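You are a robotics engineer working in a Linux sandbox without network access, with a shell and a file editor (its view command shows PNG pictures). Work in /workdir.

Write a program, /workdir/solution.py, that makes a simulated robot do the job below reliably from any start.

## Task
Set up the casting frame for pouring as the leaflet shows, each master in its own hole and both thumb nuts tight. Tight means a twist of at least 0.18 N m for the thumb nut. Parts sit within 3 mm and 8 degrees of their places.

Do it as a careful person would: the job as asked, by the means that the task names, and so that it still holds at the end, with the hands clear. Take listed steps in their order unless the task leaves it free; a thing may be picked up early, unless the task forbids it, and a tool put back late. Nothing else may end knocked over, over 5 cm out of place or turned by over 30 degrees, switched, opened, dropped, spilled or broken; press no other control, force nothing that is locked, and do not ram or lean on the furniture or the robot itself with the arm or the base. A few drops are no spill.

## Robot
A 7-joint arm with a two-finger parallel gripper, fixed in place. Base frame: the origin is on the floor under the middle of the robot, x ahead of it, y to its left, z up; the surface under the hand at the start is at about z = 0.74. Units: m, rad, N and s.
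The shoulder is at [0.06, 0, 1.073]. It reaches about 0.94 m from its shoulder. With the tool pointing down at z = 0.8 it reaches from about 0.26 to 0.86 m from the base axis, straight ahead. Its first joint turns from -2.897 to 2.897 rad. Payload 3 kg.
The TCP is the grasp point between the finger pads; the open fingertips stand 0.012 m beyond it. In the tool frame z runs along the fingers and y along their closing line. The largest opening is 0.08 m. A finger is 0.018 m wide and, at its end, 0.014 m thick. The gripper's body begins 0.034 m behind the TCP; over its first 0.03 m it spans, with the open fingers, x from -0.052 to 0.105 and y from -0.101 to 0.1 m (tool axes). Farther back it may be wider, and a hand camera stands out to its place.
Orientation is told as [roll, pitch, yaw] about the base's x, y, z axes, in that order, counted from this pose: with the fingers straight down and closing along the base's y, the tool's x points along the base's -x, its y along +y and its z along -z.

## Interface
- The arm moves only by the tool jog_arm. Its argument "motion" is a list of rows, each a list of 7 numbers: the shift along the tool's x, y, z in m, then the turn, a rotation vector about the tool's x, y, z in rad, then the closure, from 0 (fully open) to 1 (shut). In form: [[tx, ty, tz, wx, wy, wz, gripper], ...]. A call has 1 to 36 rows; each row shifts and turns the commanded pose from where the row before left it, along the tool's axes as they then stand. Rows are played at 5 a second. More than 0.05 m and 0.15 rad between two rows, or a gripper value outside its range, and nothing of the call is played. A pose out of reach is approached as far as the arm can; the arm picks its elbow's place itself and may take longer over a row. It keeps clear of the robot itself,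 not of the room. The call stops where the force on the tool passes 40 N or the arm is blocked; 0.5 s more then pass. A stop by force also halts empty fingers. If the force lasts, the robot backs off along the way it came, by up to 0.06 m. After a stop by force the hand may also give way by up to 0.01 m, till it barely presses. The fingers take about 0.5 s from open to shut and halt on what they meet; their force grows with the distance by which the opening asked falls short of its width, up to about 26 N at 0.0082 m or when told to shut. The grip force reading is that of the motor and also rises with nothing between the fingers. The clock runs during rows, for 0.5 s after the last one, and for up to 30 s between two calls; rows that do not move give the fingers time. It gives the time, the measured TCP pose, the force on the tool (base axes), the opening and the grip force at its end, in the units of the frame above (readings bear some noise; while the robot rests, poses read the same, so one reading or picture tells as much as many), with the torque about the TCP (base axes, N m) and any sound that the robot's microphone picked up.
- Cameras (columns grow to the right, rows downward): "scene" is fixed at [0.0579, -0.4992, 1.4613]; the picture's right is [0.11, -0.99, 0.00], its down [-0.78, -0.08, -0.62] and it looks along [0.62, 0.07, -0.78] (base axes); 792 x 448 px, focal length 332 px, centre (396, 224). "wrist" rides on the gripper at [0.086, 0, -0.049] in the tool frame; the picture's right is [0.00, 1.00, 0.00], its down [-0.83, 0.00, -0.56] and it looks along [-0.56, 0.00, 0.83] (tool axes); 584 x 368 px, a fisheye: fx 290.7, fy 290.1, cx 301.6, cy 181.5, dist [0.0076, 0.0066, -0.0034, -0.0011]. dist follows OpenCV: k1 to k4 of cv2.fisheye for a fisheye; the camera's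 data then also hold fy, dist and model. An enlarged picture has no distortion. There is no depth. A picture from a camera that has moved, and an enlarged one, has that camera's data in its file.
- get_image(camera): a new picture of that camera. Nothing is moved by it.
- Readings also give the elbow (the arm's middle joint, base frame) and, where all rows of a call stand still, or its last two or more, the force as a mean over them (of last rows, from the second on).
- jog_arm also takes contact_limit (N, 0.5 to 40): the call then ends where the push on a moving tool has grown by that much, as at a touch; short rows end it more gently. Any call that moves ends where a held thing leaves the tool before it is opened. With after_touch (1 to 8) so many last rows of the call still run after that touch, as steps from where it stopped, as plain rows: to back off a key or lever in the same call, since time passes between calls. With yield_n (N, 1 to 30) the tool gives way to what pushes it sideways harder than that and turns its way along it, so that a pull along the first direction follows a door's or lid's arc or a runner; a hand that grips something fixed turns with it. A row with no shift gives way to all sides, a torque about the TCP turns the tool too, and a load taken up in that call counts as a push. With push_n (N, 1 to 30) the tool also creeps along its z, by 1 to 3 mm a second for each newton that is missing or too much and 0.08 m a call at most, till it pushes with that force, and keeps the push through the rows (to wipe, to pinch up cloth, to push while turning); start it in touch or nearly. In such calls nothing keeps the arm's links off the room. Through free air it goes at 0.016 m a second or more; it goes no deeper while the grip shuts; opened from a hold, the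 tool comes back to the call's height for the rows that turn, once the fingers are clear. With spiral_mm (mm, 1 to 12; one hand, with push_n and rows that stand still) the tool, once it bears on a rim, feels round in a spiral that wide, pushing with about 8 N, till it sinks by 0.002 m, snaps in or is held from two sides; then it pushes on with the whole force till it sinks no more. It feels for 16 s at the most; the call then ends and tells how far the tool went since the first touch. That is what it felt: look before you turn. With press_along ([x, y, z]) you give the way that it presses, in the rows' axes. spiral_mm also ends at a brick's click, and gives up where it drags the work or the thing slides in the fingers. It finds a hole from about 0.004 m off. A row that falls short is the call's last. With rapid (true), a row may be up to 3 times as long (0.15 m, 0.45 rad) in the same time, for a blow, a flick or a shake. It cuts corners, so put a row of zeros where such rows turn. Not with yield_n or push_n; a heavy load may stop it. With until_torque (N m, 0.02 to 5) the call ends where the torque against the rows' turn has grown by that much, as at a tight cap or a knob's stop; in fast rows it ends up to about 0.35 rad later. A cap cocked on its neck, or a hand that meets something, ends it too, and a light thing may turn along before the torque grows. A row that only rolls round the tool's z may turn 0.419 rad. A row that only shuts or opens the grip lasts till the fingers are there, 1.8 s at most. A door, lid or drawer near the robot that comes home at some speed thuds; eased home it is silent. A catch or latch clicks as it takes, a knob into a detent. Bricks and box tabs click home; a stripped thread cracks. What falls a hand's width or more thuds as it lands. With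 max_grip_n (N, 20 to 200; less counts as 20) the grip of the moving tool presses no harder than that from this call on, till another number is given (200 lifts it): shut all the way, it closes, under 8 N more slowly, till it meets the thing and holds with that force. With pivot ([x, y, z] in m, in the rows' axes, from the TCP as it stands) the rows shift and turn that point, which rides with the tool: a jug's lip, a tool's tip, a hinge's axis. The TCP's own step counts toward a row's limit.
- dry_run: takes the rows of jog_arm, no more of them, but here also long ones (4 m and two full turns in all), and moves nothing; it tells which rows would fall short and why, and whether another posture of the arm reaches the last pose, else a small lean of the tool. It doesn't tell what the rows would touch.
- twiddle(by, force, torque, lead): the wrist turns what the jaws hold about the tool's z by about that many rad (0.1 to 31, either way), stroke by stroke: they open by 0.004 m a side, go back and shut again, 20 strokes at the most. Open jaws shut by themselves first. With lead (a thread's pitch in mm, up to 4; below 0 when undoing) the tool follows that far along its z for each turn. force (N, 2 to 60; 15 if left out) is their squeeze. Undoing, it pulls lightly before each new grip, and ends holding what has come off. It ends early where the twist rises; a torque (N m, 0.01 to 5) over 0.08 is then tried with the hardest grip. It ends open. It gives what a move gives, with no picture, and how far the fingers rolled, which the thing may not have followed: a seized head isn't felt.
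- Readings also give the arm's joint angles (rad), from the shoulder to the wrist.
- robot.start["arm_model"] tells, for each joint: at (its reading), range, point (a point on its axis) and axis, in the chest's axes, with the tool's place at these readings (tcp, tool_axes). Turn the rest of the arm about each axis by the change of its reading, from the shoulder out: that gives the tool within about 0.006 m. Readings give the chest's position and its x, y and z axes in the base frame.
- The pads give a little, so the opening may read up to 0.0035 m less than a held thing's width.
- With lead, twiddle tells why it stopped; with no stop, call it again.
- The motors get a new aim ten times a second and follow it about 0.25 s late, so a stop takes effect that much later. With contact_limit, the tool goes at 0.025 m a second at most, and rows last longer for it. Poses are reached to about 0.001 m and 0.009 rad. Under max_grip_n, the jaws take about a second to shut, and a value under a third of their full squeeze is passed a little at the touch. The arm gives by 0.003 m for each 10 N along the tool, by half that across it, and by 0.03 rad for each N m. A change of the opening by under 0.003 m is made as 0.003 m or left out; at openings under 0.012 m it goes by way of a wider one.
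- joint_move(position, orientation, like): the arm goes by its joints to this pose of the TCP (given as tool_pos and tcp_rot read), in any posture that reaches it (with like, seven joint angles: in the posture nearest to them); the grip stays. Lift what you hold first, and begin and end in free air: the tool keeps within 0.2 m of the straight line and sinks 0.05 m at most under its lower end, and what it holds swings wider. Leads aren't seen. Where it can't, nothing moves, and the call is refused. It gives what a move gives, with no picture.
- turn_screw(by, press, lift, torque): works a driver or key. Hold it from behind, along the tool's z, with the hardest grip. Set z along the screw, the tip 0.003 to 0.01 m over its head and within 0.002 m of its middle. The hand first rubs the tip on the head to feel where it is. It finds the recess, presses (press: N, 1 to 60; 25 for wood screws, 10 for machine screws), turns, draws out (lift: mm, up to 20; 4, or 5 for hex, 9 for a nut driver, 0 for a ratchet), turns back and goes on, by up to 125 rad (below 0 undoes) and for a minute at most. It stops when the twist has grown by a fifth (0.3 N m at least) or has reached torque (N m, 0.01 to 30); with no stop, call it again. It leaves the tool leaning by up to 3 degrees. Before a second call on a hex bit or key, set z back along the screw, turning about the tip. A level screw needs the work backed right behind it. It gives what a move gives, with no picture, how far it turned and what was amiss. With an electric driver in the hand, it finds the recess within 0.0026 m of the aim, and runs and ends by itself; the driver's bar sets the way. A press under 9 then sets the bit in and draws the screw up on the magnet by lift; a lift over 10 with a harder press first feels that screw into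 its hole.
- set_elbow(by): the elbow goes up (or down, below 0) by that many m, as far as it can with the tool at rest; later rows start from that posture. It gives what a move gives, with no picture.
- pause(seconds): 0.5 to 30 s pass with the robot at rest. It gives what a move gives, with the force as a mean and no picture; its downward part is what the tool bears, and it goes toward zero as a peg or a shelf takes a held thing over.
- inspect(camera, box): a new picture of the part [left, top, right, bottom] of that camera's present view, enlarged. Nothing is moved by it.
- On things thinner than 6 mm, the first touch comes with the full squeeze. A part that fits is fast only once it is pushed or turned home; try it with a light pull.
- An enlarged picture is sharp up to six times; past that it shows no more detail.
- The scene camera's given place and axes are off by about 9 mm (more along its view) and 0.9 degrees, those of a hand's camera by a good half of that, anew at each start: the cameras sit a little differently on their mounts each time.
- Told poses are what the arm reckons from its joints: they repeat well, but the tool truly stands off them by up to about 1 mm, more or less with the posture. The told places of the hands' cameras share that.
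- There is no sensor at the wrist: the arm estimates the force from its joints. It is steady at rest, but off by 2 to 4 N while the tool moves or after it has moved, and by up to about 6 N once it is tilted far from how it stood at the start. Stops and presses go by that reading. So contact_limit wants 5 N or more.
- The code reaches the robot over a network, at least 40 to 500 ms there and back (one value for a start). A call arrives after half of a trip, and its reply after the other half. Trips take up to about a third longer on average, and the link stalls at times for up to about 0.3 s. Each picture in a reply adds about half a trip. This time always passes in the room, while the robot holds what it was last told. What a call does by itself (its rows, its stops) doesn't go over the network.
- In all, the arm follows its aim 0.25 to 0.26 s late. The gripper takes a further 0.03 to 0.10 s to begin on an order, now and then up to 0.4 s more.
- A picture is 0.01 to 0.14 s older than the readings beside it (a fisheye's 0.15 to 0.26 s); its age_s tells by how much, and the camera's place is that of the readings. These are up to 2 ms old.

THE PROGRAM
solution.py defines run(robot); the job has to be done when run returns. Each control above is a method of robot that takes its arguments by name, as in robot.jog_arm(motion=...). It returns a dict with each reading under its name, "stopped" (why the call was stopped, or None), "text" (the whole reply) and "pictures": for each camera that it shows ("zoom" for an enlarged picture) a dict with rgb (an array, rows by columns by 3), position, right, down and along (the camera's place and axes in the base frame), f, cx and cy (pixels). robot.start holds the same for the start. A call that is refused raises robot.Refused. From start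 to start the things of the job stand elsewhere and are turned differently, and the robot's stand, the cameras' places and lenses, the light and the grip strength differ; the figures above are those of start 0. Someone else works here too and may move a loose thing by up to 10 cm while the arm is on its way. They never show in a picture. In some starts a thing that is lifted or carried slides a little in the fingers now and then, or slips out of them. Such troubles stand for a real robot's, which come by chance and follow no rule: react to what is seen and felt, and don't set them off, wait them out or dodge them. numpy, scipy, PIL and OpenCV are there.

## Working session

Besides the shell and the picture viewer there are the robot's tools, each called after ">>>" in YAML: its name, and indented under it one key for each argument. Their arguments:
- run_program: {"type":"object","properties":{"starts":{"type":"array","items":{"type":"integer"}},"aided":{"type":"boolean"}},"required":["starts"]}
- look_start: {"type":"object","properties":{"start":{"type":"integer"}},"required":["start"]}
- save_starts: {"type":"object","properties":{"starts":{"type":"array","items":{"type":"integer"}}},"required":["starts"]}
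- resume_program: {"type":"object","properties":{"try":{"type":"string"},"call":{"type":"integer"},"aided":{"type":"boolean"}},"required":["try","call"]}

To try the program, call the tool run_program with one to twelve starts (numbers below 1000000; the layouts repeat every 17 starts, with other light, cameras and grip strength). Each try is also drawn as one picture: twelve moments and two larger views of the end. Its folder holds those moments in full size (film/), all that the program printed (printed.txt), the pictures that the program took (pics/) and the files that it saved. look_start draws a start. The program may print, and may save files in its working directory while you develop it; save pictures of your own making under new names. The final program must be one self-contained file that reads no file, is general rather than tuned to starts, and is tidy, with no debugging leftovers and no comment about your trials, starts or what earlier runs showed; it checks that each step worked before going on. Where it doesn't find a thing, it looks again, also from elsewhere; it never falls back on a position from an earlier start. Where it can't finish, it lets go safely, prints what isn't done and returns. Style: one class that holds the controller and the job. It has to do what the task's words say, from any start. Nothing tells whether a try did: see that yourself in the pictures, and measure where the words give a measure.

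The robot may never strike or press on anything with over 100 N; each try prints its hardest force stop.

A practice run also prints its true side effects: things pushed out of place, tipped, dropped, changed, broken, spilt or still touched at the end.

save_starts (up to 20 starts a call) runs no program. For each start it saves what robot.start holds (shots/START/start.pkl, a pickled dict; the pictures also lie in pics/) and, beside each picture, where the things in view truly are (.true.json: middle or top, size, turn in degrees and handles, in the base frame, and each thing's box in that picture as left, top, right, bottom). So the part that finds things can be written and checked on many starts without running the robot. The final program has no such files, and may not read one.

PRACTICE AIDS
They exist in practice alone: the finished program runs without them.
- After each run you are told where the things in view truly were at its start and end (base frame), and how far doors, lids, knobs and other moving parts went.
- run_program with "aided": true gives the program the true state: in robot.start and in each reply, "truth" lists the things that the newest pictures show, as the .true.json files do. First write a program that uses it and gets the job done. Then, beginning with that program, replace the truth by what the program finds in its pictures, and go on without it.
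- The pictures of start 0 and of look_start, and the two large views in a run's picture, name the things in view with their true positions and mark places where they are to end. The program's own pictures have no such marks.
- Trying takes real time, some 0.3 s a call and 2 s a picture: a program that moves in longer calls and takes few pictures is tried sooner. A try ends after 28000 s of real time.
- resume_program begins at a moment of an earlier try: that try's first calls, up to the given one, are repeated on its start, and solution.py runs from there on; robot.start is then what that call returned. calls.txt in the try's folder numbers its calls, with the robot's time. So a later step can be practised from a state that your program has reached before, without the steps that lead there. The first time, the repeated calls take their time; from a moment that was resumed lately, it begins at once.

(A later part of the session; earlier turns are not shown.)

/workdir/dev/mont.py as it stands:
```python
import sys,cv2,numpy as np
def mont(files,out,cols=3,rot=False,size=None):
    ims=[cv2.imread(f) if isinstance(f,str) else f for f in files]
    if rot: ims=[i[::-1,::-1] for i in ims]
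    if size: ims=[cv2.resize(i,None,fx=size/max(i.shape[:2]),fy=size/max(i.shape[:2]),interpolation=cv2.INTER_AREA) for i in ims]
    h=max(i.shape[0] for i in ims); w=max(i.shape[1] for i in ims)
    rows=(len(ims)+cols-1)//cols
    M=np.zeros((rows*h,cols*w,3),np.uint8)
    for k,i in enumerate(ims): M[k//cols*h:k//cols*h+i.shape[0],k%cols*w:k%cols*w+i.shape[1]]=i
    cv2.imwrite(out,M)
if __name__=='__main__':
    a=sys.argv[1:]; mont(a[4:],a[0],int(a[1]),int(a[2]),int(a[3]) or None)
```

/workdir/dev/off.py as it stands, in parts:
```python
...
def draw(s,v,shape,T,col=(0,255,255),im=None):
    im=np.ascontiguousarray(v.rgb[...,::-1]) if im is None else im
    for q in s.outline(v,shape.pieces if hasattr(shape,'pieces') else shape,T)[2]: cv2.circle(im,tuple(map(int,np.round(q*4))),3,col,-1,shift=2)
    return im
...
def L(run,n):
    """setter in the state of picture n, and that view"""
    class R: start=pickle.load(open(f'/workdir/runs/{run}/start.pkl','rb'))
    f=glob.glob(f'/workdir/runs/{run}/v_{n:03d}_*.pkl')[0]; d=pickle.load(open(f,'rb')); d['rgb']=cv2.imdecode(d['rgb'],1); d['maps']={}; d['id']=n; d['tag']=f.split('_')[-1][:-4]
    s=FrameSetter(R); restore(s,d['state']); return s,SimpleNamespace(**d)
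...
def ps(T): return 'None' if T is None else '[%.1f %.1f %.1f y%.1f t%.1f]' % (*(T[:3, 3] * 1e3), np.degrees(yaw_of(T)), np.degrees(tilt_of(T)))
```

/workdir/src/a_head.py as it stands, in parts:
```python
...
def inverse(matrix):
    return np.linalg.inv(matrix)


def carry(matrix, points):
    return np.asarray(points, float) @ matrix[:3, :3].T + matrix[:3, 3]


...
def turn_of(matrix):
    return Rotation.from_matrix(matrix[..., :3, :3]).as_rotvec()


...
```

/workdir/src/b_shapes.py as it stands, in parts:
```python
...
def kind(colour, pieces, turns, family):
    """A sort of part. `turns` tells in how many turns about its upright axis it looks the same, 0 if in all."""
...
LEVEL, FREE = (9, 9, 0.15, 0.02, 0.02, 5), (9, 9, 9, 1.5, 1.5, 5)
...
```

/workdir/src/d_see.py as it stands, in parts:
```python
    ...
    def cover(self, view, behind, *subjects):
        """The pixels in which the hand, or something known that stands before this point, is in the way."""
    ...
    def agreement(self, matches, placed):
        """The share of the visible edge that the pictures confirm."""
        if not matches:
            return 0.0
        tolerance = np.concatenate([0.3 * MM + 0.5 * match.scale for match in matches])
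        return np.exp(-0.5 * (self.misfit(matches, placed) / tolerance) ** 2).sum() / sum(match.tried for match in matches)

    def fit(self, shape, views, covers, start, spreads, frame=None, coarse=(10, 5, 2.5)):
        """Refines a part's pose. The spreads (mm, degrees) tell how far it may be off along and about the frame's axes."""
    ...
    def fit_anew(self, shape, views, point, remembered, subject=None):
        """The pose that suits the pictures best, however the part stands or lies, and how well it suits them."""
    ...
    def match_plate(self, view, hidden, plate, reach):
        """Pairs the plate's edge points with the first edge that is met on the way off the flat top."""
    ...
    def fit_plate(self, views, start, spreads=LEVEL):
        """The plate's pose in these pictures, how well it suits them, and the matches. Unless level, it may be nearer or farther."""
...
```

```bash
cd /workdir/dev && cut -c1-220 ../runs/026_start353/log.txt; cat > t66.py <<'E'
from off import *
run='026_start353'
s,_=L(run,11); views=[L(run,i)[1] for i in range(3,11)]
for v in views:
    m=s.match_plate(v,s.cover(v,None),s.plate,0.9e-3); p,a,_=s.fit_plate([v],s.plate,FREE); print(v.id,'%.2f'%s.agreement([m],s.plate),'free %.2f'%a,ps(p),turn_of(inverse(s.plate)@p)*1e3)
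ims=[]
for n0,k in (24,1),(27,5):
    s,_=L(run,n0); vs=[L(run,i)[1] for i in range(n0,n0+3)]; p=s.parts[k]
    pt=carry(p.pose,p.kind.middle)
    pl,sc=s.fit_anew(p.kind,vs,pt,[p.pose],p); print(p.name,ps(p.pose),ps(pl),sc)
    for v in vs:
        q,a=s.fit(p.kind,[v],[s.cover(v,pt,p)],pl,(3,3,3,.5,.5,3),coarse=(3,)); print('   single',ps(q),a)
        ims.append(draw(s,v,p.kind,pl))
mont(ims,'../m.png',3,False,584)
E
python3 t66.py
```

```text
   1.5 #2  empty_hand 
  37.5 #22  calibrate True n8 mount [2.7 1.1 4.4] [1.3 0.9 0.1] plate [677.1 -21.0 737.5 y1.0 t0.0]
  65.0 #42  fit_plate v18 0.70 moved [-0.8 -0.5 -0.0 y0.0 t0.0]
  65.0 #42  spot_parts v11 missing [] tilted ['cone[418.1 -141.2 766.1 y7.8 t172.4]']
 102.3 #48  fit_anew v21 [418.1 -141.8 737.6 y6.2 t0.0] 0.78
 114.2 #54  fit_anew v24 [776.7 -150.9 737.8 y-148.9 t0.1] 0.50
 124.0 #60  fit_anew v27 [691.6 -144.2 737.9 y-5.7 t0.0] 0.66
 135.8 #66  fit_anew v30 [714.6 266.9 745.1 y86.0 t1.5] 0.82
 141.0 #67  travel miss [-0.7  0.1 -3.7] [-0.138, 1.096, -0.527, 0.948, 0.429, 1.136, 0.723]
 148.5 #72  fit_anew v33 [806.8 -390.9 737.7 y48.5 t0.0] 0.78
 159.7 #78  fit_anew v36 [525.9 -150.1 738.0 y13.3 t0.0] 0.82
 159.7 #78  END real 301
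3 0.66 free 0.76 [676.4 -21.4 738.0 y0.9 t0.1] [-1.89  2.01 -2.03]
4 0.76 free 0.82 [677.3 -20.7 737.5 y1.0 t0.1] [-2.18  0.89 -0.55]
5 0.74 free 0.80 [677.4 -21.1 737.7 y1.0 t0.2] [ 4.12  0.52 -0.19]
6 0.68 free 0.74 [676.9 -22.9 735.6 y1.0 t0.2] [ 2.4  -2.55 -0.26]
7 0.84 free 0.84 [677.0 -21.1 737.9 y1.0 t0.1] [-2.18 -1.13 -0.75]
8 0.80 free 0.85 [677.3 -20.8 737.8 y1.0 t0.2] [ 2.76 -1.72 -0.44]
9 0.75 free 0.80 [676.8 -21.0 737.5 y0.9 t0.4] [-7.1  -2.48 -1.96]
10 0.77 free 0.78 [677.1 -21.1 737.6 y1.0 t0.3] [-5.03 -0.34 -0.11]
mushroom [776.0 -151.2 737.5 y-152.8 t0.0] [776.7 -150.9 737.8 y-148.9 t0.1] 0.4990945306533877
   single [777.3 -149.7 736.7 y-153.6 t0.8] 0.9083076749473333
   single [778.4 -151.1 737.7 y-148.8 t0.7] 0.8678083475972356
   single [777.3 -151.4 738.0 y-151.6 t0.9] 0.8977902099578581
rabbit [691.0 -144.8 737.5 y-2.0 t0.0] [691.6 -144.2 737.9 y-5.7 t0.0] 0.657468760676189
   single [691.7 -144.7 739.0 y-4.7 t0.0] 0.9637636828688984
   single [692.1 -144.5 738.4 y-5.3 t0.2] 0.9586696616805249
   single [691.6 -144.0 738.3 y-5.2 t0.1] 0.9729916338217952
```

View /workdir/m.png

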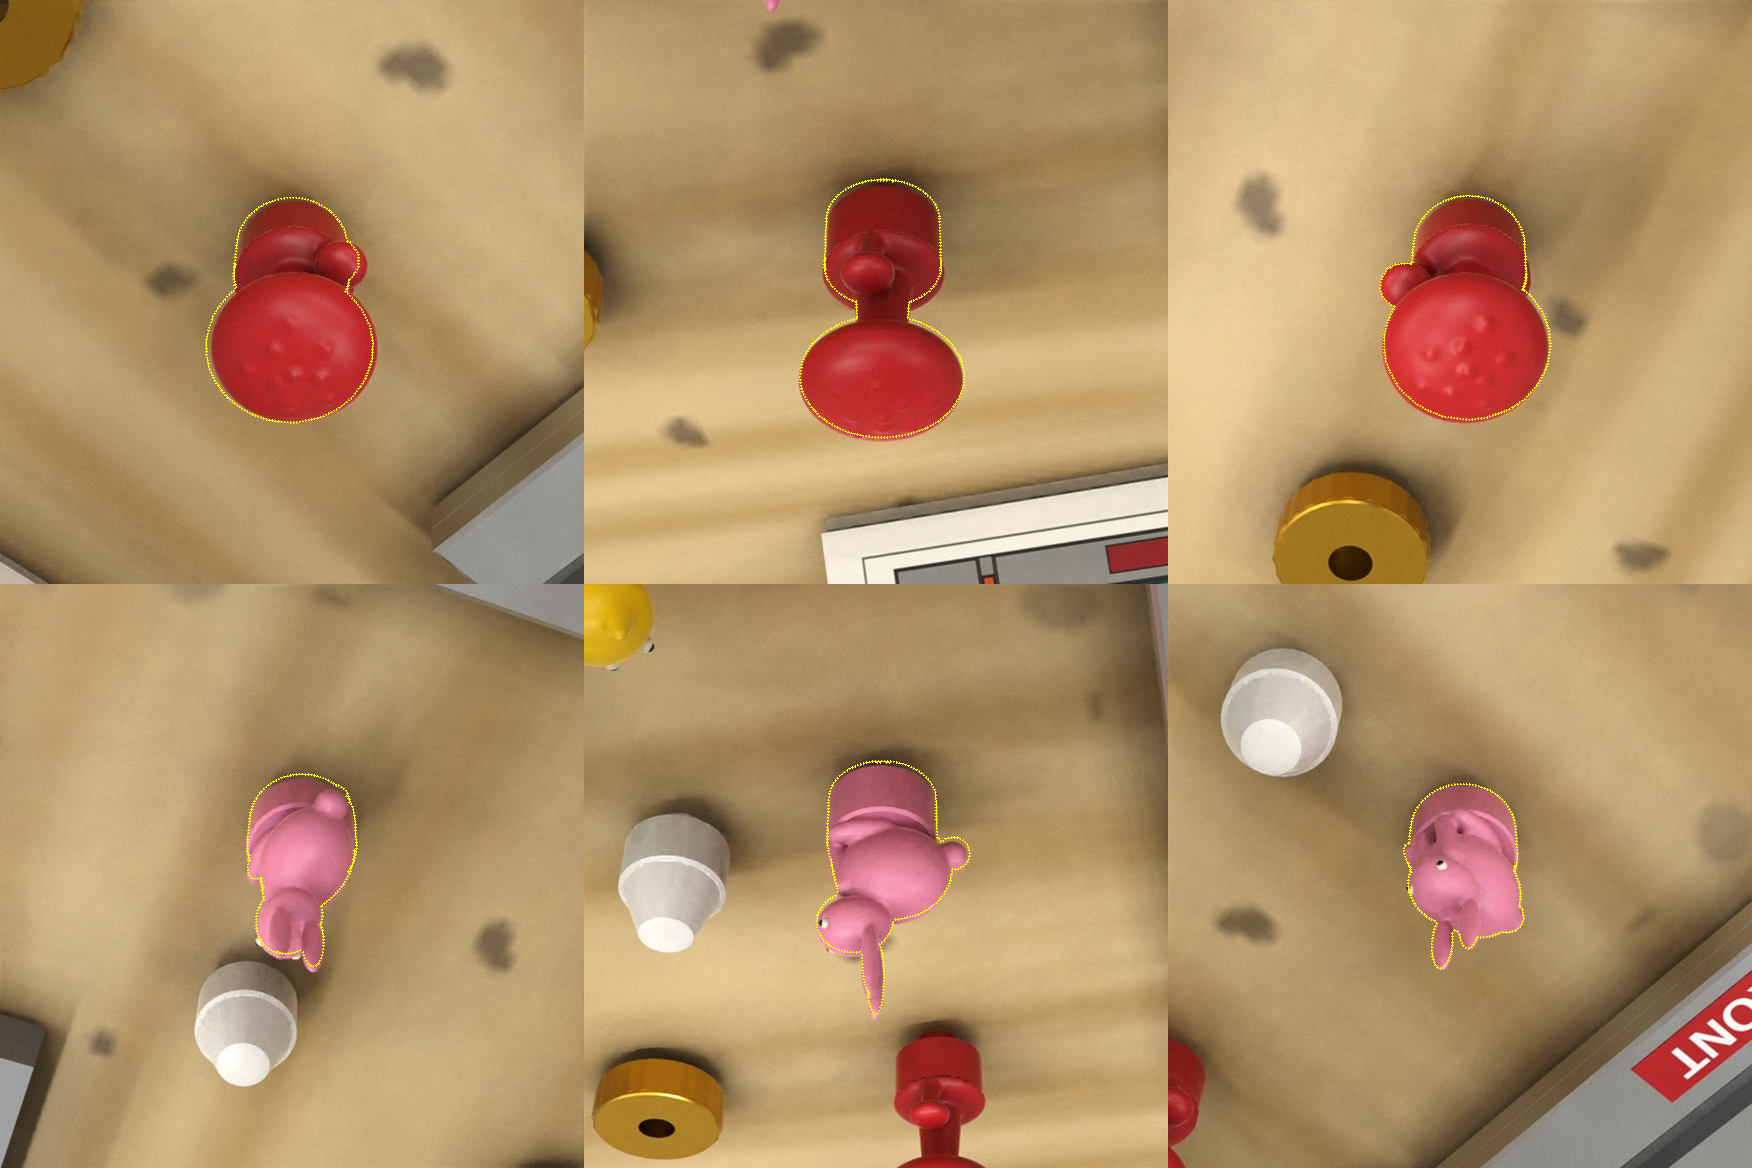

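```bash
cd /workdir; wc -l src/*.py; cat build.sh; cat src/a_head.py
```

```text
    99 src/a_head.py
   200 src/b_shapes.py
   150 src/c_arm.py
   362 src/d_see.py
   273 src/e_survey.py
   337 src/f_plan.py
   457 src/g_job.py
  1878 total
#!/bin/sh
# ./build.sh final | dev [extra.py]
cd /workdir
if [ "$1" = final ]; then cat src/*.py > solution.py; else cat src/*.py dev/harness.py $2 > solution.py; fi
python3 -m py_compile solution.py && wc -l solution.py
"""Sets up the casting frame: masters, walls, clamp bar and thumb nuts, in the leaflet's order.

Every part is measured by fitting its shape to the wrist camera's pictures: on the table, in the
fingers and at its place. Poses are 4 x 4 matrices in m; the parts' dimensions are given in mm.
"""
from contextlib import suppress
from itertools import chain, islice, product
from types import SimpleNamespace

import cv2
import numpy as np
from scipy import ndimage
from scipy.spatial import ConvexHull, cKDTree
from scipy.spatial.transform import Rotation

MM = 1e-3
UP = np.array([0.0, 0.0, 1.0])
SHOULDER = np.array([0.06, 0.0, 0.0])
FINGERS_DOWN = np.diag([-1.0, 1.0, -1.0, 1.0])


def pose(at=(0, 0, 0), turn=(0, 0, 0)):
    """The pose with this place and rotation vector."""
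    matrix = np.eye(4)
    matrix[:3, :3] = Rotation.from_rotvec(np.array(turn, float)).as_matrix()
    matrix[:3, 3] = at
    return matrix


def upright(at, yaw):
    return pose(at, yaw * UP)


def inverse(matrix):
    return np.linalg.inv(matrix)


def carry(matrix, points):
    return np.asarray(points, float) @ matrix[:3, :3].T + matrix[:3, 3]


def shifted(matrix, by):
    return pose(by) @ matrix


def about(point, turn):
    """The move that turns things about a point."""
    return pose(point, turn) @ pose(-np.asarray(point))


def turn_of(matrix):
    return Rotation.from_matrix(matrix[..., :3, :3]).as_rotvec()


def yaw_of(matrix):
    return np.arctan2(matrix[1, 0], matrix[0, 0])


def tilt_of(matrix):
    return np.arccos(np.clip(matrix[2, 2], -1, 1))


def wrap(angle):
    return (angle + np.pi) % (2 * np.pi) - np.pi


def norm(vectors):
    return np.linalg.norm(vectors, axis=-1)


def heading(angle):
    return np.array([np.cos(angle), np.sin(angle), 0.0])


def polar(point):
    """Bearing and distance from the shoulder's upright axis."""
    x, y = point[0] - SHOULDER[0], point[1] - SHOULDER[1]
    return np.arctan2(y, x), np.hypot(x, y)


def to_course(tool):
    """A tool pose as bearing, distance, height, lean (two numbers) and roll, in which paths are drawn."""
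    bearing, distance = polar(tool[:3, 3])
    local = upright((0, 0, 0), -bearing) @ tool @ FINGERS_DOWN
    axis = np.cross(UP, local[:3, 2])
    lean = axis / max(norm(axis), 1e-9) * tilt_of(local)
    roll = yaw_of(pose(turn=-lean) @ local)
    return np.array([bearing, distance, tool[2, 3], lean[0], lean[1], wrap(roll - MID_ROLL) + MID_ROLL])


def from_course(course):
    bearing, distance, height, side, forward, roll = course
    return (upright(SHOULDER + distance * heading(bearing) + height * UP, bearing)
            @ pose(turn=(side, forward, 0)) @ upright((0, 0, 0), roll) @ FINGERS_DOWN)


MID_ROLL = 0.785
CAMERA = pose((0.086, 0, -0.049))
CAMERA[:3, :3] = np.array([[0, -0.8277, -0.5611], [1, 0, 0], [0, -0.5611, 0.8277]]) / np.hypot(0.8277, 0.5611)
```

```bash
cd /workdir; cat src/b_shapes.py src/c_arm.py
```

```text
def ball(x, y, z, *radii):
    count = 260 if max(radii) > 5 else 70
    height = (np.arange(count) + 0.5) * 2 / count - 1
    around = np.arange(count) * np.pi * (3 - np.sqrt(5))
    unit = np.c_[np.sqrt(1 - height ** 2) * np.cos(around), np.sqrt(1 - height ** 2) * np.sin(around), height]
    return (unit * radii * (1 + 1.5 / count) + [x, y, z]) * MM


def rod(*ends):
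    return np.vstack([ball(*ends[:4]), ball(*ends[4:])])


def drum(*levels, x=0):
    """A round piece through these heights and radii."""
    ring = np.array([heading(angle) for angle in np.arange(40) * np.pi / 20])
    return np.vstack([ring * radius + [x, 0, z] for z, radius in zip(levels[::2], levels[1::2])]) * MM


def block(xs, ys, zs):
    return np.array([(x, y, z) for x in xs for y in ys for z in zs]) * MM


def pair(piece, axis=0):
    return piece, piece * np.where(np.arange(3) == axis, -1, 1)


def skin(pieces, spacing):
    """Points about this far apart on the faces of convex pieces."""
    points = []
    for piece in pieces:
        for a, b, c in piece[ConvexHull(piece).simplices]:
            count = int(max(norm(b - a), norm(c - a), norm(c - b)) / spacing) + 1
            u, v = np.array(np.triu_indices(count + 1))[..., None] / count
            points.append(a + (b - a) * u + (c - a) * (1 - v))
    points = np.vstack(points)
    return points[np.unique(np.round(points / spacing), axis=0, return_index=True)[1]]


def before_lens(piece, depths):
    """What is left of a convex piece where its corners' depths are positive."""
    front = depths > 0
    shares = depths[front, None] / (depths[front, None] - depths[~front])
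    cuts = piece[front, None] + shares[..., None] * (piece[~front] - piece[front, None])
    return np.vstack([piece[front], cuts.reshape(-1, 3)])


def figure(*pieces):
    """A master's origin is the end of its peg, and it faces along -y."""
    return [drum(0, 4, 1.1, 5, 6, 5), drum(6.1, 10, 16.3, 10, 17, 9.2), *pieces]


def long_wall():
    def length(x0, x1):
        return np.vstack([block((x0, x1), (-3, 3), (0, 70)), block((x0 + 1, x1 - 1), (-1.5, 1.5), (72,))])
    return [block((-95, 95), (-3, 3), (0, 36)), length(-76.1, 76.1), *pair(length(82.9, 95))]


def short_wall():
    return [block((-61, 61), (-3, 3), (36, 72)), block((-42.1, 42.1), (-3, 3), (0, 72)),
            *pair(block((48.9, 61), (-3, 3), (0, 72)))]


def fingers(opening):
    half = opening / 2 / MM
    pad = block((-9, 9), (half, half + 14), (-6, 12))
    link = np.vstack([block((-9, 9), (half + 6, half + 14), (-6,)), block((-11, 11), (half + 12, half + 26), (-25, -34))])
    return [*pair(pad, 1), *pair(link, 1)]


def kind(colour, pieces, turns, family):
    """A sort of part. `turns` tells in how many turns about its upright axis it looks the same, 0 if in all."""
    corners = np.vstack(pieces)
    corners = corners[ConvexHull(corners).vertices]
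    return SimpleNamespace(colour=colour, pieces=pieces, turns=turns, family=family, corners=corners,
                           middle=UP * corners[:, 2].max() / 2, radius=np.ptp(corners, axis=0).max() / 2,
                           small=family in ("master", "nut"), sunk=11 * MM if family == "wall" else -1,
                           skin=skin(pieces, 1.5 * MM), highest_grip=52 * MM)


KINDS = {
    "cone": kind("white", figure(drum(17, 9.1, 27.8, 4.9)), 0, "master"),
    "pawn": kind("green", figure(
        ball(0, 0, 51.5, 7.1), ball(0, 0, 43, 7.8, 7.8, 1.5), drum(23, 7.4, 43, 3.0),
        ball(0, 0, 18, 12.5, 12.5, 6)), 0, "master"),
    "mushroom": kind("red", figure(
        ball(0, 0, 41.5, 13.1, 13.1, 6.8), drum(18, 5, 38, 3.5), ball(0, 0, 17.3, 10, 10, 1.9),
        rod(7.4, -3.7, 19.3, 1.9, 10.1, -5, 27.5, 1.8), ball(9.7, -4.9, 27.3, 4.1, 4.1, 2.5)), 1, "master"),
    "penguin": kind("blue", figure(
        rod(0, -6.1, 47.5, 2.1, 0, -12.4, 46.5, 0.4), ball(0, 0, 29.8, 10.2, 9.4, 15.8), ball(0, -0.9, 47.5, 6.8),
        *pair(rod(9.1, 0, 39, 2.7, 14.1, 0.7, 25.5, 1.3)), *pair(ball(4.1, -7.8, 17.5, 2.8, 4.5, 1.2)),
        ball(0, 9.6, 18.2, 3.6, 4.2, 1.9)), 1, "master"),
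    "owl": kind("purple", figure(
        ball(0, 0, 31.5, 11.8, 10.5, 17.3), ball(0, -0.9, 48, 10.5, 9.1, 8.3), *pair(rod(5.6, 0, 52.2, 3, 9.1, 0, 58.5, 0.7)),
        *pair(ball(10.5, 1.2, 32.5, 2.8, 7, 11.2)), *pair(ball(4.1, -8.5, 18.2, 3.2, 3.9, 1.7)),
        rod(0, -9.1, 47.2, 1.9, 0, -11.6, 44.5, 0.5)), 1, "master"),
    "cat": kind("yellow", figure(
        ball(0, 1.9, 26.6, 9.2, 10.3, 11.1), ball(0, -1.5, 36.6, 6.5, 6.2, 8.1), ball(0, -3.4, 46.6, 6.9, 6.1, 5.8),
        *pair(rod(3.6, -2.6, 49.3, 2.5, 5.3, -2.6, 54.8, 0.7)), *pair(rod(2.9, -5.5, 34, 2.5, 3, -7.1, 18, 2.6)),
        *pair(ball(6.6, -1.4, 18, 2.8, 7, 2.2)), rod(0, 11.6, 19, 1.5, 9.4, 10, 18.4, 1.8),
        rod(9.4, 10, 18.4, 1.8, 12.2, 0.7, 18.4, 1.8), rod(12.2, 0.7, 18.4, 1.8, 11.1, -7, 18.6, 0.6)), 1, "master"),
    "rabbit": kind("pink", figure(
        ball(0, 2.2, 24.1, 8, 10.2, 9), ball(0, -4.7, 35.1, 5.5, 6.6, 5.1), *pair(ball(2.9, -1.4, 45.1, 1.9, 1.4, 7.8)),
        ball(0, 12.8, 21.2, 2.9), *pair(rod(2.6, -6.3, 27.6, 1.6, 2.3, -7.6, 17.8, 2.1)),
        *pair(ball(5.8, -0.9, 17.9, 2.7, 8.1, 2.3))), 1, "master"),
    "long wall": kind("teal", long_wall(), 2, "wall"),
    "short wall": kind("orange", short_wall(), 2, "wall"),
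    "clamp bar": kind("black", [block((-119, 119), (-10, 10), (0, 12))], 2, "bar"),
    "thumb nut": kind("yellow or glare", [drum(0, 9, 4, 9), drum(4, 14.6, 4.6, 15.1, 13.4, 15.1, 14, 14.6)], 0, "nut"),
}
# To the pads, the penguin with its flippers, feet and tail is one lump that tapers from the flippers up.
KINDS["penguin"].highest_grip = 32 * MM
KINDS["penguin"].skin = skin([*KINDS["penguin"].pieces[:3], np.vstack(KINDS["penguin"].pieces[3:])], 1.5 * MM)

# The leaflet's steps: each part's x, y, z and turn on the plate, whose FRONT label lies towards -y.
STEPS = [
    [("cone", 54, 20, 10, 0), ("mushroom", -18, 20, 10, 0), ("penguin", -54, 20, 10, 0), ("pawn", 18, 20, 10, 0)],
    [("cone", -54, -20, 10, 0), ("rabbit", 54, -20, 10, 0), ("owl", -18, -20, 10, 0), ("cat", 18, -20, 10, 0)],
    [("long wall", 0, 45.5, 8.8, 0), ("long wall", 0, -45.5, 8.8, 0)],
    [("short wall", 79.5, 0, 8.8, 90), ("short wall", -79.5, 0, 8.8, 90)],
    [("clamp bar", 0, 0, 80.8, 0)],
    [("thumb nut", -106, 0, 92.8, 0), ("thumb nut", 106, 0, 92.8, 0)],
]
PLATE_TOP, STUD_TOP = 16 * MM, 107 * MM
PLATE = kind("grey", [block((-122, 122), (-70, 70), (0, 16))], 1, "plate")
STUDS = pair(drum(16, 4, 105, 4, 107, 2.6, x=106))
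PLATE_SKIN = np.vstack([PLATE.skin, skin(STUDS, 1.5 * MM)])
LABEL = kind("label", [block((-24, 24), (-66, -54), (15.8, 16))], 1, "label")
LEAFLET = kind("grey", [carry(pose((0, 0, 2 * MM), (-np.pi / 6, 0, 0)), block((-211, 211), (0, 3), (0, 300)))], 1, "leaflet")

# The hand's points with the fingers shut, and the way each moves as they open.
FINGER = np.vstack([block(np.linspace(-wide, wide, 7), np.linspace(inner, outer, 6), (z,)) for z, wide, inner, outer in (
    (12, 9, 0, 14), (6, 9, 0, 14), (0, 9, 0, 14), (-6, 9, 0, 14), (-11, 9.5, 6, 17), (-16, 10, 8, 20), (-21, 10.5, 10, 23),
    (-25, 11, 12, 26), (-30, 11, 12, 26))])
BODY = np.vstack([
    block(np.linspace(-24, 24, 10), np.linspace(-104, 104, 41), (-34,)),
    block((-24, 24), np.linspace(-104, 104, 41), (-42, -50)),
    block((-32, 32), np.linspace(-104, 104, 31), (-60, -75, -97)),
    block(np.linspace(-52, -28, 5), np.linspace(-20, 20, 7), (-46, -65, -83)),
    block(np.linspace(32, 85, 9), (-12, 0, 12), (-75,)),
    *[block((x,), np.linspace(-12, 12, 5), (z,)) for x, z in ((79, -66), (89, -60), (99, -53), (106, -63), (112, -74))],
    drum(-115, 46, -150, 60, -200, 60)])
HAND = np.vstack([*pair(FINGER, 1), BODY])
HAND_TRAVEL = np.outer(np.repeat([0.5, -0.5, 0], [len(FINGER), len(FINGER), len(BODY)]), [0, 1, 0])
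WRIST = ball(0, 0, 0, 60)[:130:2]

# The survey's map of the table.
CELL = 4 * MM
GRID = np.stack(np.meshgrid(np.arange(-0.5, 1.1, CELL), np.arange(-1.05, 1.05, CELL), [0]), -1)[:, :, 0]


def plate_edges():
    """Points on the edges of the plate's top faces, with the directions that lead off those faces."""
    marks = []

    def rectangle(x0, x1, y0, y1, sign=1):
        for side, x, y in (-sign, x0, y0), (sign, x1, y1):
            marks.extend((u, y, 0, side) for u in np.linspace(x0 + 3, x1 - 3, int(x1 - x0) // 6))
            marks.extend((x, v, side, 0) for v in np.linspace(y0 + 3, y1 - 3, int(y1 - y0) // 5))

    for xs in (-121, -83.5), (-75.5, 75.5), (83.5, 121):
        for ys in (-69, -49.5), (-41.5, 41.5), (49.5, 69):
            rectangle(*xs, *ys)
    rectangle(-24, 24, -66, -54, -1)
    for _, x, y, _, _ in STEPS[0] + STEPS[1]:
        marks.extend((x + 6.1 * u, y + 6.1 * v, -u, -v) for u, v, _ in map(heading, np.arange(16) * np.pi / 8))
    marks = np.array(marks)
    return np.c_[marks[:, :2] * MM, np.full(len(marks), PLATE_TOP)], np.c_[marks[:, 2:], np.zeros(len(marks))]


PLATE_EDGES, PLATE_EDGE_NORMALS = plate_edges()

# Ranges of hue (degrees), saturation, and brightness as a share of the table's.
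COLOURS = {
    "wood": (25, 50, 0.22, 0.6, 0.15, 9), "yellow": (28, 60, 0.66, 1, 0.2, 9), "orange": (8, 26, 0.62, 1, 0.15, 9),
    "red": (348, 367, 0.6, 1, 0.15, 9), "pink": (320, 358, 0.28, 0.62, 0.3, 9), "purple": (248, 305, 0.28, 1, 0.1, 9),
    "blue": (208, 242, 0.36, 1, 0.12, 9), "teal": (162, 198, 0.42, 1, 0.1, 9), "green": (75, 145, 0.33, 1, 0.1, 9),
    "grey": (0, 360, 0, 0.22, 0.35, 9), "white": (0, 360, 0, 0.26, 0.8, 9), "black": (0, 360, 0, 0.6, 0, 0.33),
    "label": (340, 375, 0.22, 1, 0.3, 9), "glare": (48, 72, 0.25, 1, 1.1, 9),
}
WOOD_RATIOS = np.array([1.145, 1.0, 0.712])

# Each sweep over the table: its turn away from the plate, its width, and the distances and leans of its two rings of views.
SWEEPS = (0, 1, ((0.5, 0.22), (0.66, 0.1))), (0.17, 1.1, ((0.4, 0.35), (0.69, 0.1))), (-0.17, 1.25, ((0.45, 0.3), (0.62, 0.1)))
CALIBRATION_VIEWS = (0, 0, -0.15), (0, -0.7, 0.5), (0, -1.5, 0.15), (0.3, 0, 0.2), (0, 0.7, 0.3), (0, 2.6, 0.45), (0, 1.6, 0.1), (-0.3, 0, 0.2)
PITCHES = 0, -12, 12, -24, 24, -35, 35, -45, 45
GRIP, TIGHT, NUT_OPENING, LEAD = 26, 0.27, 48 * MM, 1.25 * MM
MOST_SETBACKS, MOST_MOVES = 30, 16
LEVEL, FREE = (9, 9, 0.15, 0.02, 0.02, 5), (9, 9, 9, 1.5, 1.5, 5)
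RELEASE, PRESS, RAKE, UPRIGHT_REACH = 7 * MM, 2 * MM, 60 * MM, 0.78

# How far over its seat a part first meets the frame, how far over it it may be let go, the push (N) that it may get,
# and the stride in which it feels lengthwise for its entry. The camera hardly sees a wall or the bar slide in the fingers.
INSERTIONS = {"master": (6 * MM, 2.5 * MM, 11, 1), "long wall": (8 * MM, 5.5 * MM, 12, 0), "short wall": (72 * MM, 40 * MM, 12, 2.7),
              "clamp bar": (27 * MM, 14 * MM, 10, 2.7), "thumb nut": (15 * MM, 11 * MM, 7, 1)}
# Where to try next when a part is stopped at its entry: in strides along the tool's level x, and in mm along its y.
ASIDE = np.array([(0, 0), (0, 0), (1, 0), (-1, 0), (0, 0.8), (0, -0.8), (2, 0), (-2, 0), (1, 1.5), (-1, -1.5)]) * MM
# How far (mm, degrees) a part may sit off its grasp, along and about the tool's axes.
SMALL_IN_HAND, SLID_IN_HAND, FLAT_IN_HAND = (1, 0.6, 0.25, 3, 1.2, 3), (6, 1, 9, 8, 15, 8), (0.3, 0.1, 0.2, 0.1, 0.5, 0.15)


class Setback(Exception):
    """A move or a check went wrong, and the part has to be taken up anew."""


class Unfinished(Exception):
    """The job can't go on."""


class FrameSetter:
    """The controller and the job."""

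    def __init__(self, robot):
        self.robot = robot
        self.reading = robot.start
        self.closure = 0.0
        self.offset = np.zeros(6)
        self.mount = np.eye(4)
        self.gains = np.ones(3, np.float32)
        self.table = 0.74
        self.plate = self.leaflet = self.bare = self.raised = None
        self.parts = [SimpleNamespace(name=name, kind=KINDS[name], step=step, pose=None, done=False, moves=0, tried=[], missed=[],
                                      place=upright(np.array(at) * MM, np.radians(turn)))
                      for step, places in enumerate(STEPS) for name, *at, turn in places]
        self.held = self.in_hand = self.gripped = self.contact = None
        self.plate_drawn = 0.0
        self.unsure, self.tight, self.reviewed = True, False, 1
        self.known_grasps = {}
        self.lens = self.make_view(robot.start["pictures"]["wrist"])

    # ---- The arm

    def told_pose(self):
        turn = Rotation.from_euler("xyz", self.reading["tcp_rot"]).as_rotvec()
        return pose(self.reading["tool_pos"], turn) @ FINGERS_DOWN

    def tool(self):
        """The tool's pose in the frame in which the wrist camera's place is told."""
        tool = self.told_pose()
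        tool[:3, :3] = pose(turn=self.offset[3:])[:3, :3] @ tool[:3, :3]
        return shifted(tool, self.offset[:3])

    def jog(self, path, step=0.045, rest=0, **options):
        """Goes through these poses in straight lines. Tells why it was stopped, or None."""
        rows, here = [], self.tool()
        for goal in path:
            move = inverse(here) @ goal
            shift, turn = move[:3, 3], turn_of(move)
            count = int(max(1, np.ceil(norm(shift) / step), np.ceil(norm(turn) / min(0.14, 12 * step))))
            for row in range(count):
                along = pose(turn=turn * row / count)[:3, :3].T @ shift / count
                rows.append([*map(float, along), *map(float, turn / count), self.closure])
            here = goal
        rows += [[0.0] * 6 + [self.closure]] * rest
        for first in range(0, len(rows), 36):
            self.reading = self.robot.jog_arm(motion=rows[first:first + 36], **options)
            if self.reading["stopped"]:
                break
        return self.reading["stopped"]

    def set_opening(self, opening, **options):
        self.closure = float(np.clip(1 - opening / 0.08, 0, 1))
        self.jog([], rest=1, **options)

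    def links(self, angles):
        """Tool places and axes, and the joints' axes and points, for rows of joint angles."""
        model = self.robot.start["arm_model"]
        axes, origin = np.tile(np.eye(3), (len(angles), 1, 1)), np.tile(self.robot.start["chest position"], (len(angles), 1))
        joint_axes, joint_points = [], []
        for joint, (axis, point, at) in enumerate(zip(model["axis"], np.array(model["point"]), model["at"])):
            axis = np.array(axis) / norm(axis)
            joint_axes.append(axes @ axis)
            joint_points.append(axes @ point + origin)
            axes = axes @ Rotation.from_rotvec(np.outer(angles[:, joint] - at, axis)).as_matrix()
            origin = joint_points[-1] - axes @ point
        return (axes @ np.array(model["tcp"]) + origin, axes @ np.array(model["tool_axes"]).T,
                np.stack(joint_axes, 1), np.stack(joint_points, 1))

    def postures(self, tools):
        """Joint angles for these tool poses, and which of the poses are within easy reach."""
        tools = np.array(tools)
        limits = np.array(self.robot.start["arm_model"]["range"]) + [0.15, -0.15]
        limits[3, 0] = 0.68
        usual = np.array([[course[0], 0.4, 0, 1.9, 0, 0.8, -course[5]] for course in map(to_course, tools)])
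        angles = np.clip(usual, *limits.T)
        free = np.ones(angles.shape)
        for _ in range(40):
            place, axes, joint_axes, joint_points = self.links(angles)
            error = np.c_[tools[:, :3, 3] - place, 0.3 * turn_of(tools[:, :3, :3] @ axes.transpose(0, 2, 1))]
            rates = np.concatenate([np.cross(joint_axes, place[:, None] - joint_points), 0.3 * joint_axes], 2)
            rates *= free[..., None]
            step = (rates @ np.linalg.solve(rates.transpose(0, 2, 1) @ rates + 2e-4 * np.eye(6), error[..., None]))[..., 0]
            wanted = angles + step / np.maximum(1, np.abs(step).max(1, keepdims=True) / 0.3)
            angles = np.clip(wanted, *limits.T)
            free = np.where(angles == wanted, 1.0, 0.3)
        return angles, (norm(error) < 0.7 * MM) & (np.abs(angles[:, 2]) < 0.7)

    # ---- Pictures

    def make_view(self, picture):
        told = pose(picture["position"])
        left, _, right = np.linalg.svd(np.array([picture["right"], picture["down"], picture["along"]]).T)
        told[:3, :3] = left @ right
        return SimpleNamespace(rgb=picture["rgb"], told=told, tool=told @ inverse(CAMERA), opening=self.reading["width"],
                               focal=np.array([picture["f"], picture.get("fy", picture["f"])]), dist=picture.get("dist"),
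                               centre=np.array([picture["cx"], picture["cy"]]), maps={})

    def snap(self, point=None, radius=None):
        """A wrist picture: the whole of it, or enlarged to this radius around a point."""
        if point is None:
            view = self.make_view(self.robot.get_image(camera="wrist")["pictures"]["wrist"])
        else:
            self.lens.told = self.tool() @ CAMERA
            size = np.array(self.lens.rgb.shape[1::-1])
            half = np.clip(self.lens.focal[0] * np.arctan(radius / norm(point - self.lens.told[:3, 3])), 48, 165)
            middle = np.clip(self.project(self.lens, point), half, size - half)
            box = [int(edge) for edge in (*(middle - half), *(middle + half))]
            view = self.make_view(self.robot.inspect(camera="wrist", box=box)["pictures"]["zoom"])
        told = self.told_pose()
        seen = np.r_[view.tool[:3, 3] - told[:3, 3], turn_of(view.tool @ inverse(told))]
        self.offset += 0.4 * (seen - self.offset)
        return view

    def camera(self, view):
        return view.told @ self.mount

    def project(self, view, points):
        camera = self.camera(view)
        local = (np.asarray(points) - camera[:3, 3]) @ camera[:3, :3]
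        if view.dist is None:
            return view.centre + view.focal * local[..., :2] / np.maximum(local[..., 2:], 1e-3)
        radius = norm(local[..., :2])[..., None] + 1e-12
        angle = np.arctan2(radius, local[..., 2:])
        bent = angle * np.polyval([*view.dist[::-1], 1], np.minimum(angle, 1.4) ** 2)
        return view.centre + view.focal * local[..., :2] * bent / radius

    def rays(self, view, pixels):
        flat = (np.asarray(pixels, float) - view.centre) / view.focal
        if view.dist is not None:
            bent = angle = norm(flat)[..., None] + 1e-12
            for _ in range(5):
                angle = bent / np.polyval([*view.dist[::-1], 1], angle ** 2)
            flat = flat * np.tan(np.minimum(angle, 1.5)) / bent
        local = np.concatenate([flat, np.ones_like(flat[..., :1])], -1)
        return local / norm(local)[..., None] @ self.camera(view)[:3, :3].T

    def on_level(self, view, pixels, height):
        origin, rays = self.camera(view)[:3, 3], self.rays(view, pixels)
        return origin + rays * (height - origin[2]) / np.minimum(rays[..., 2:], -1e-3)
```

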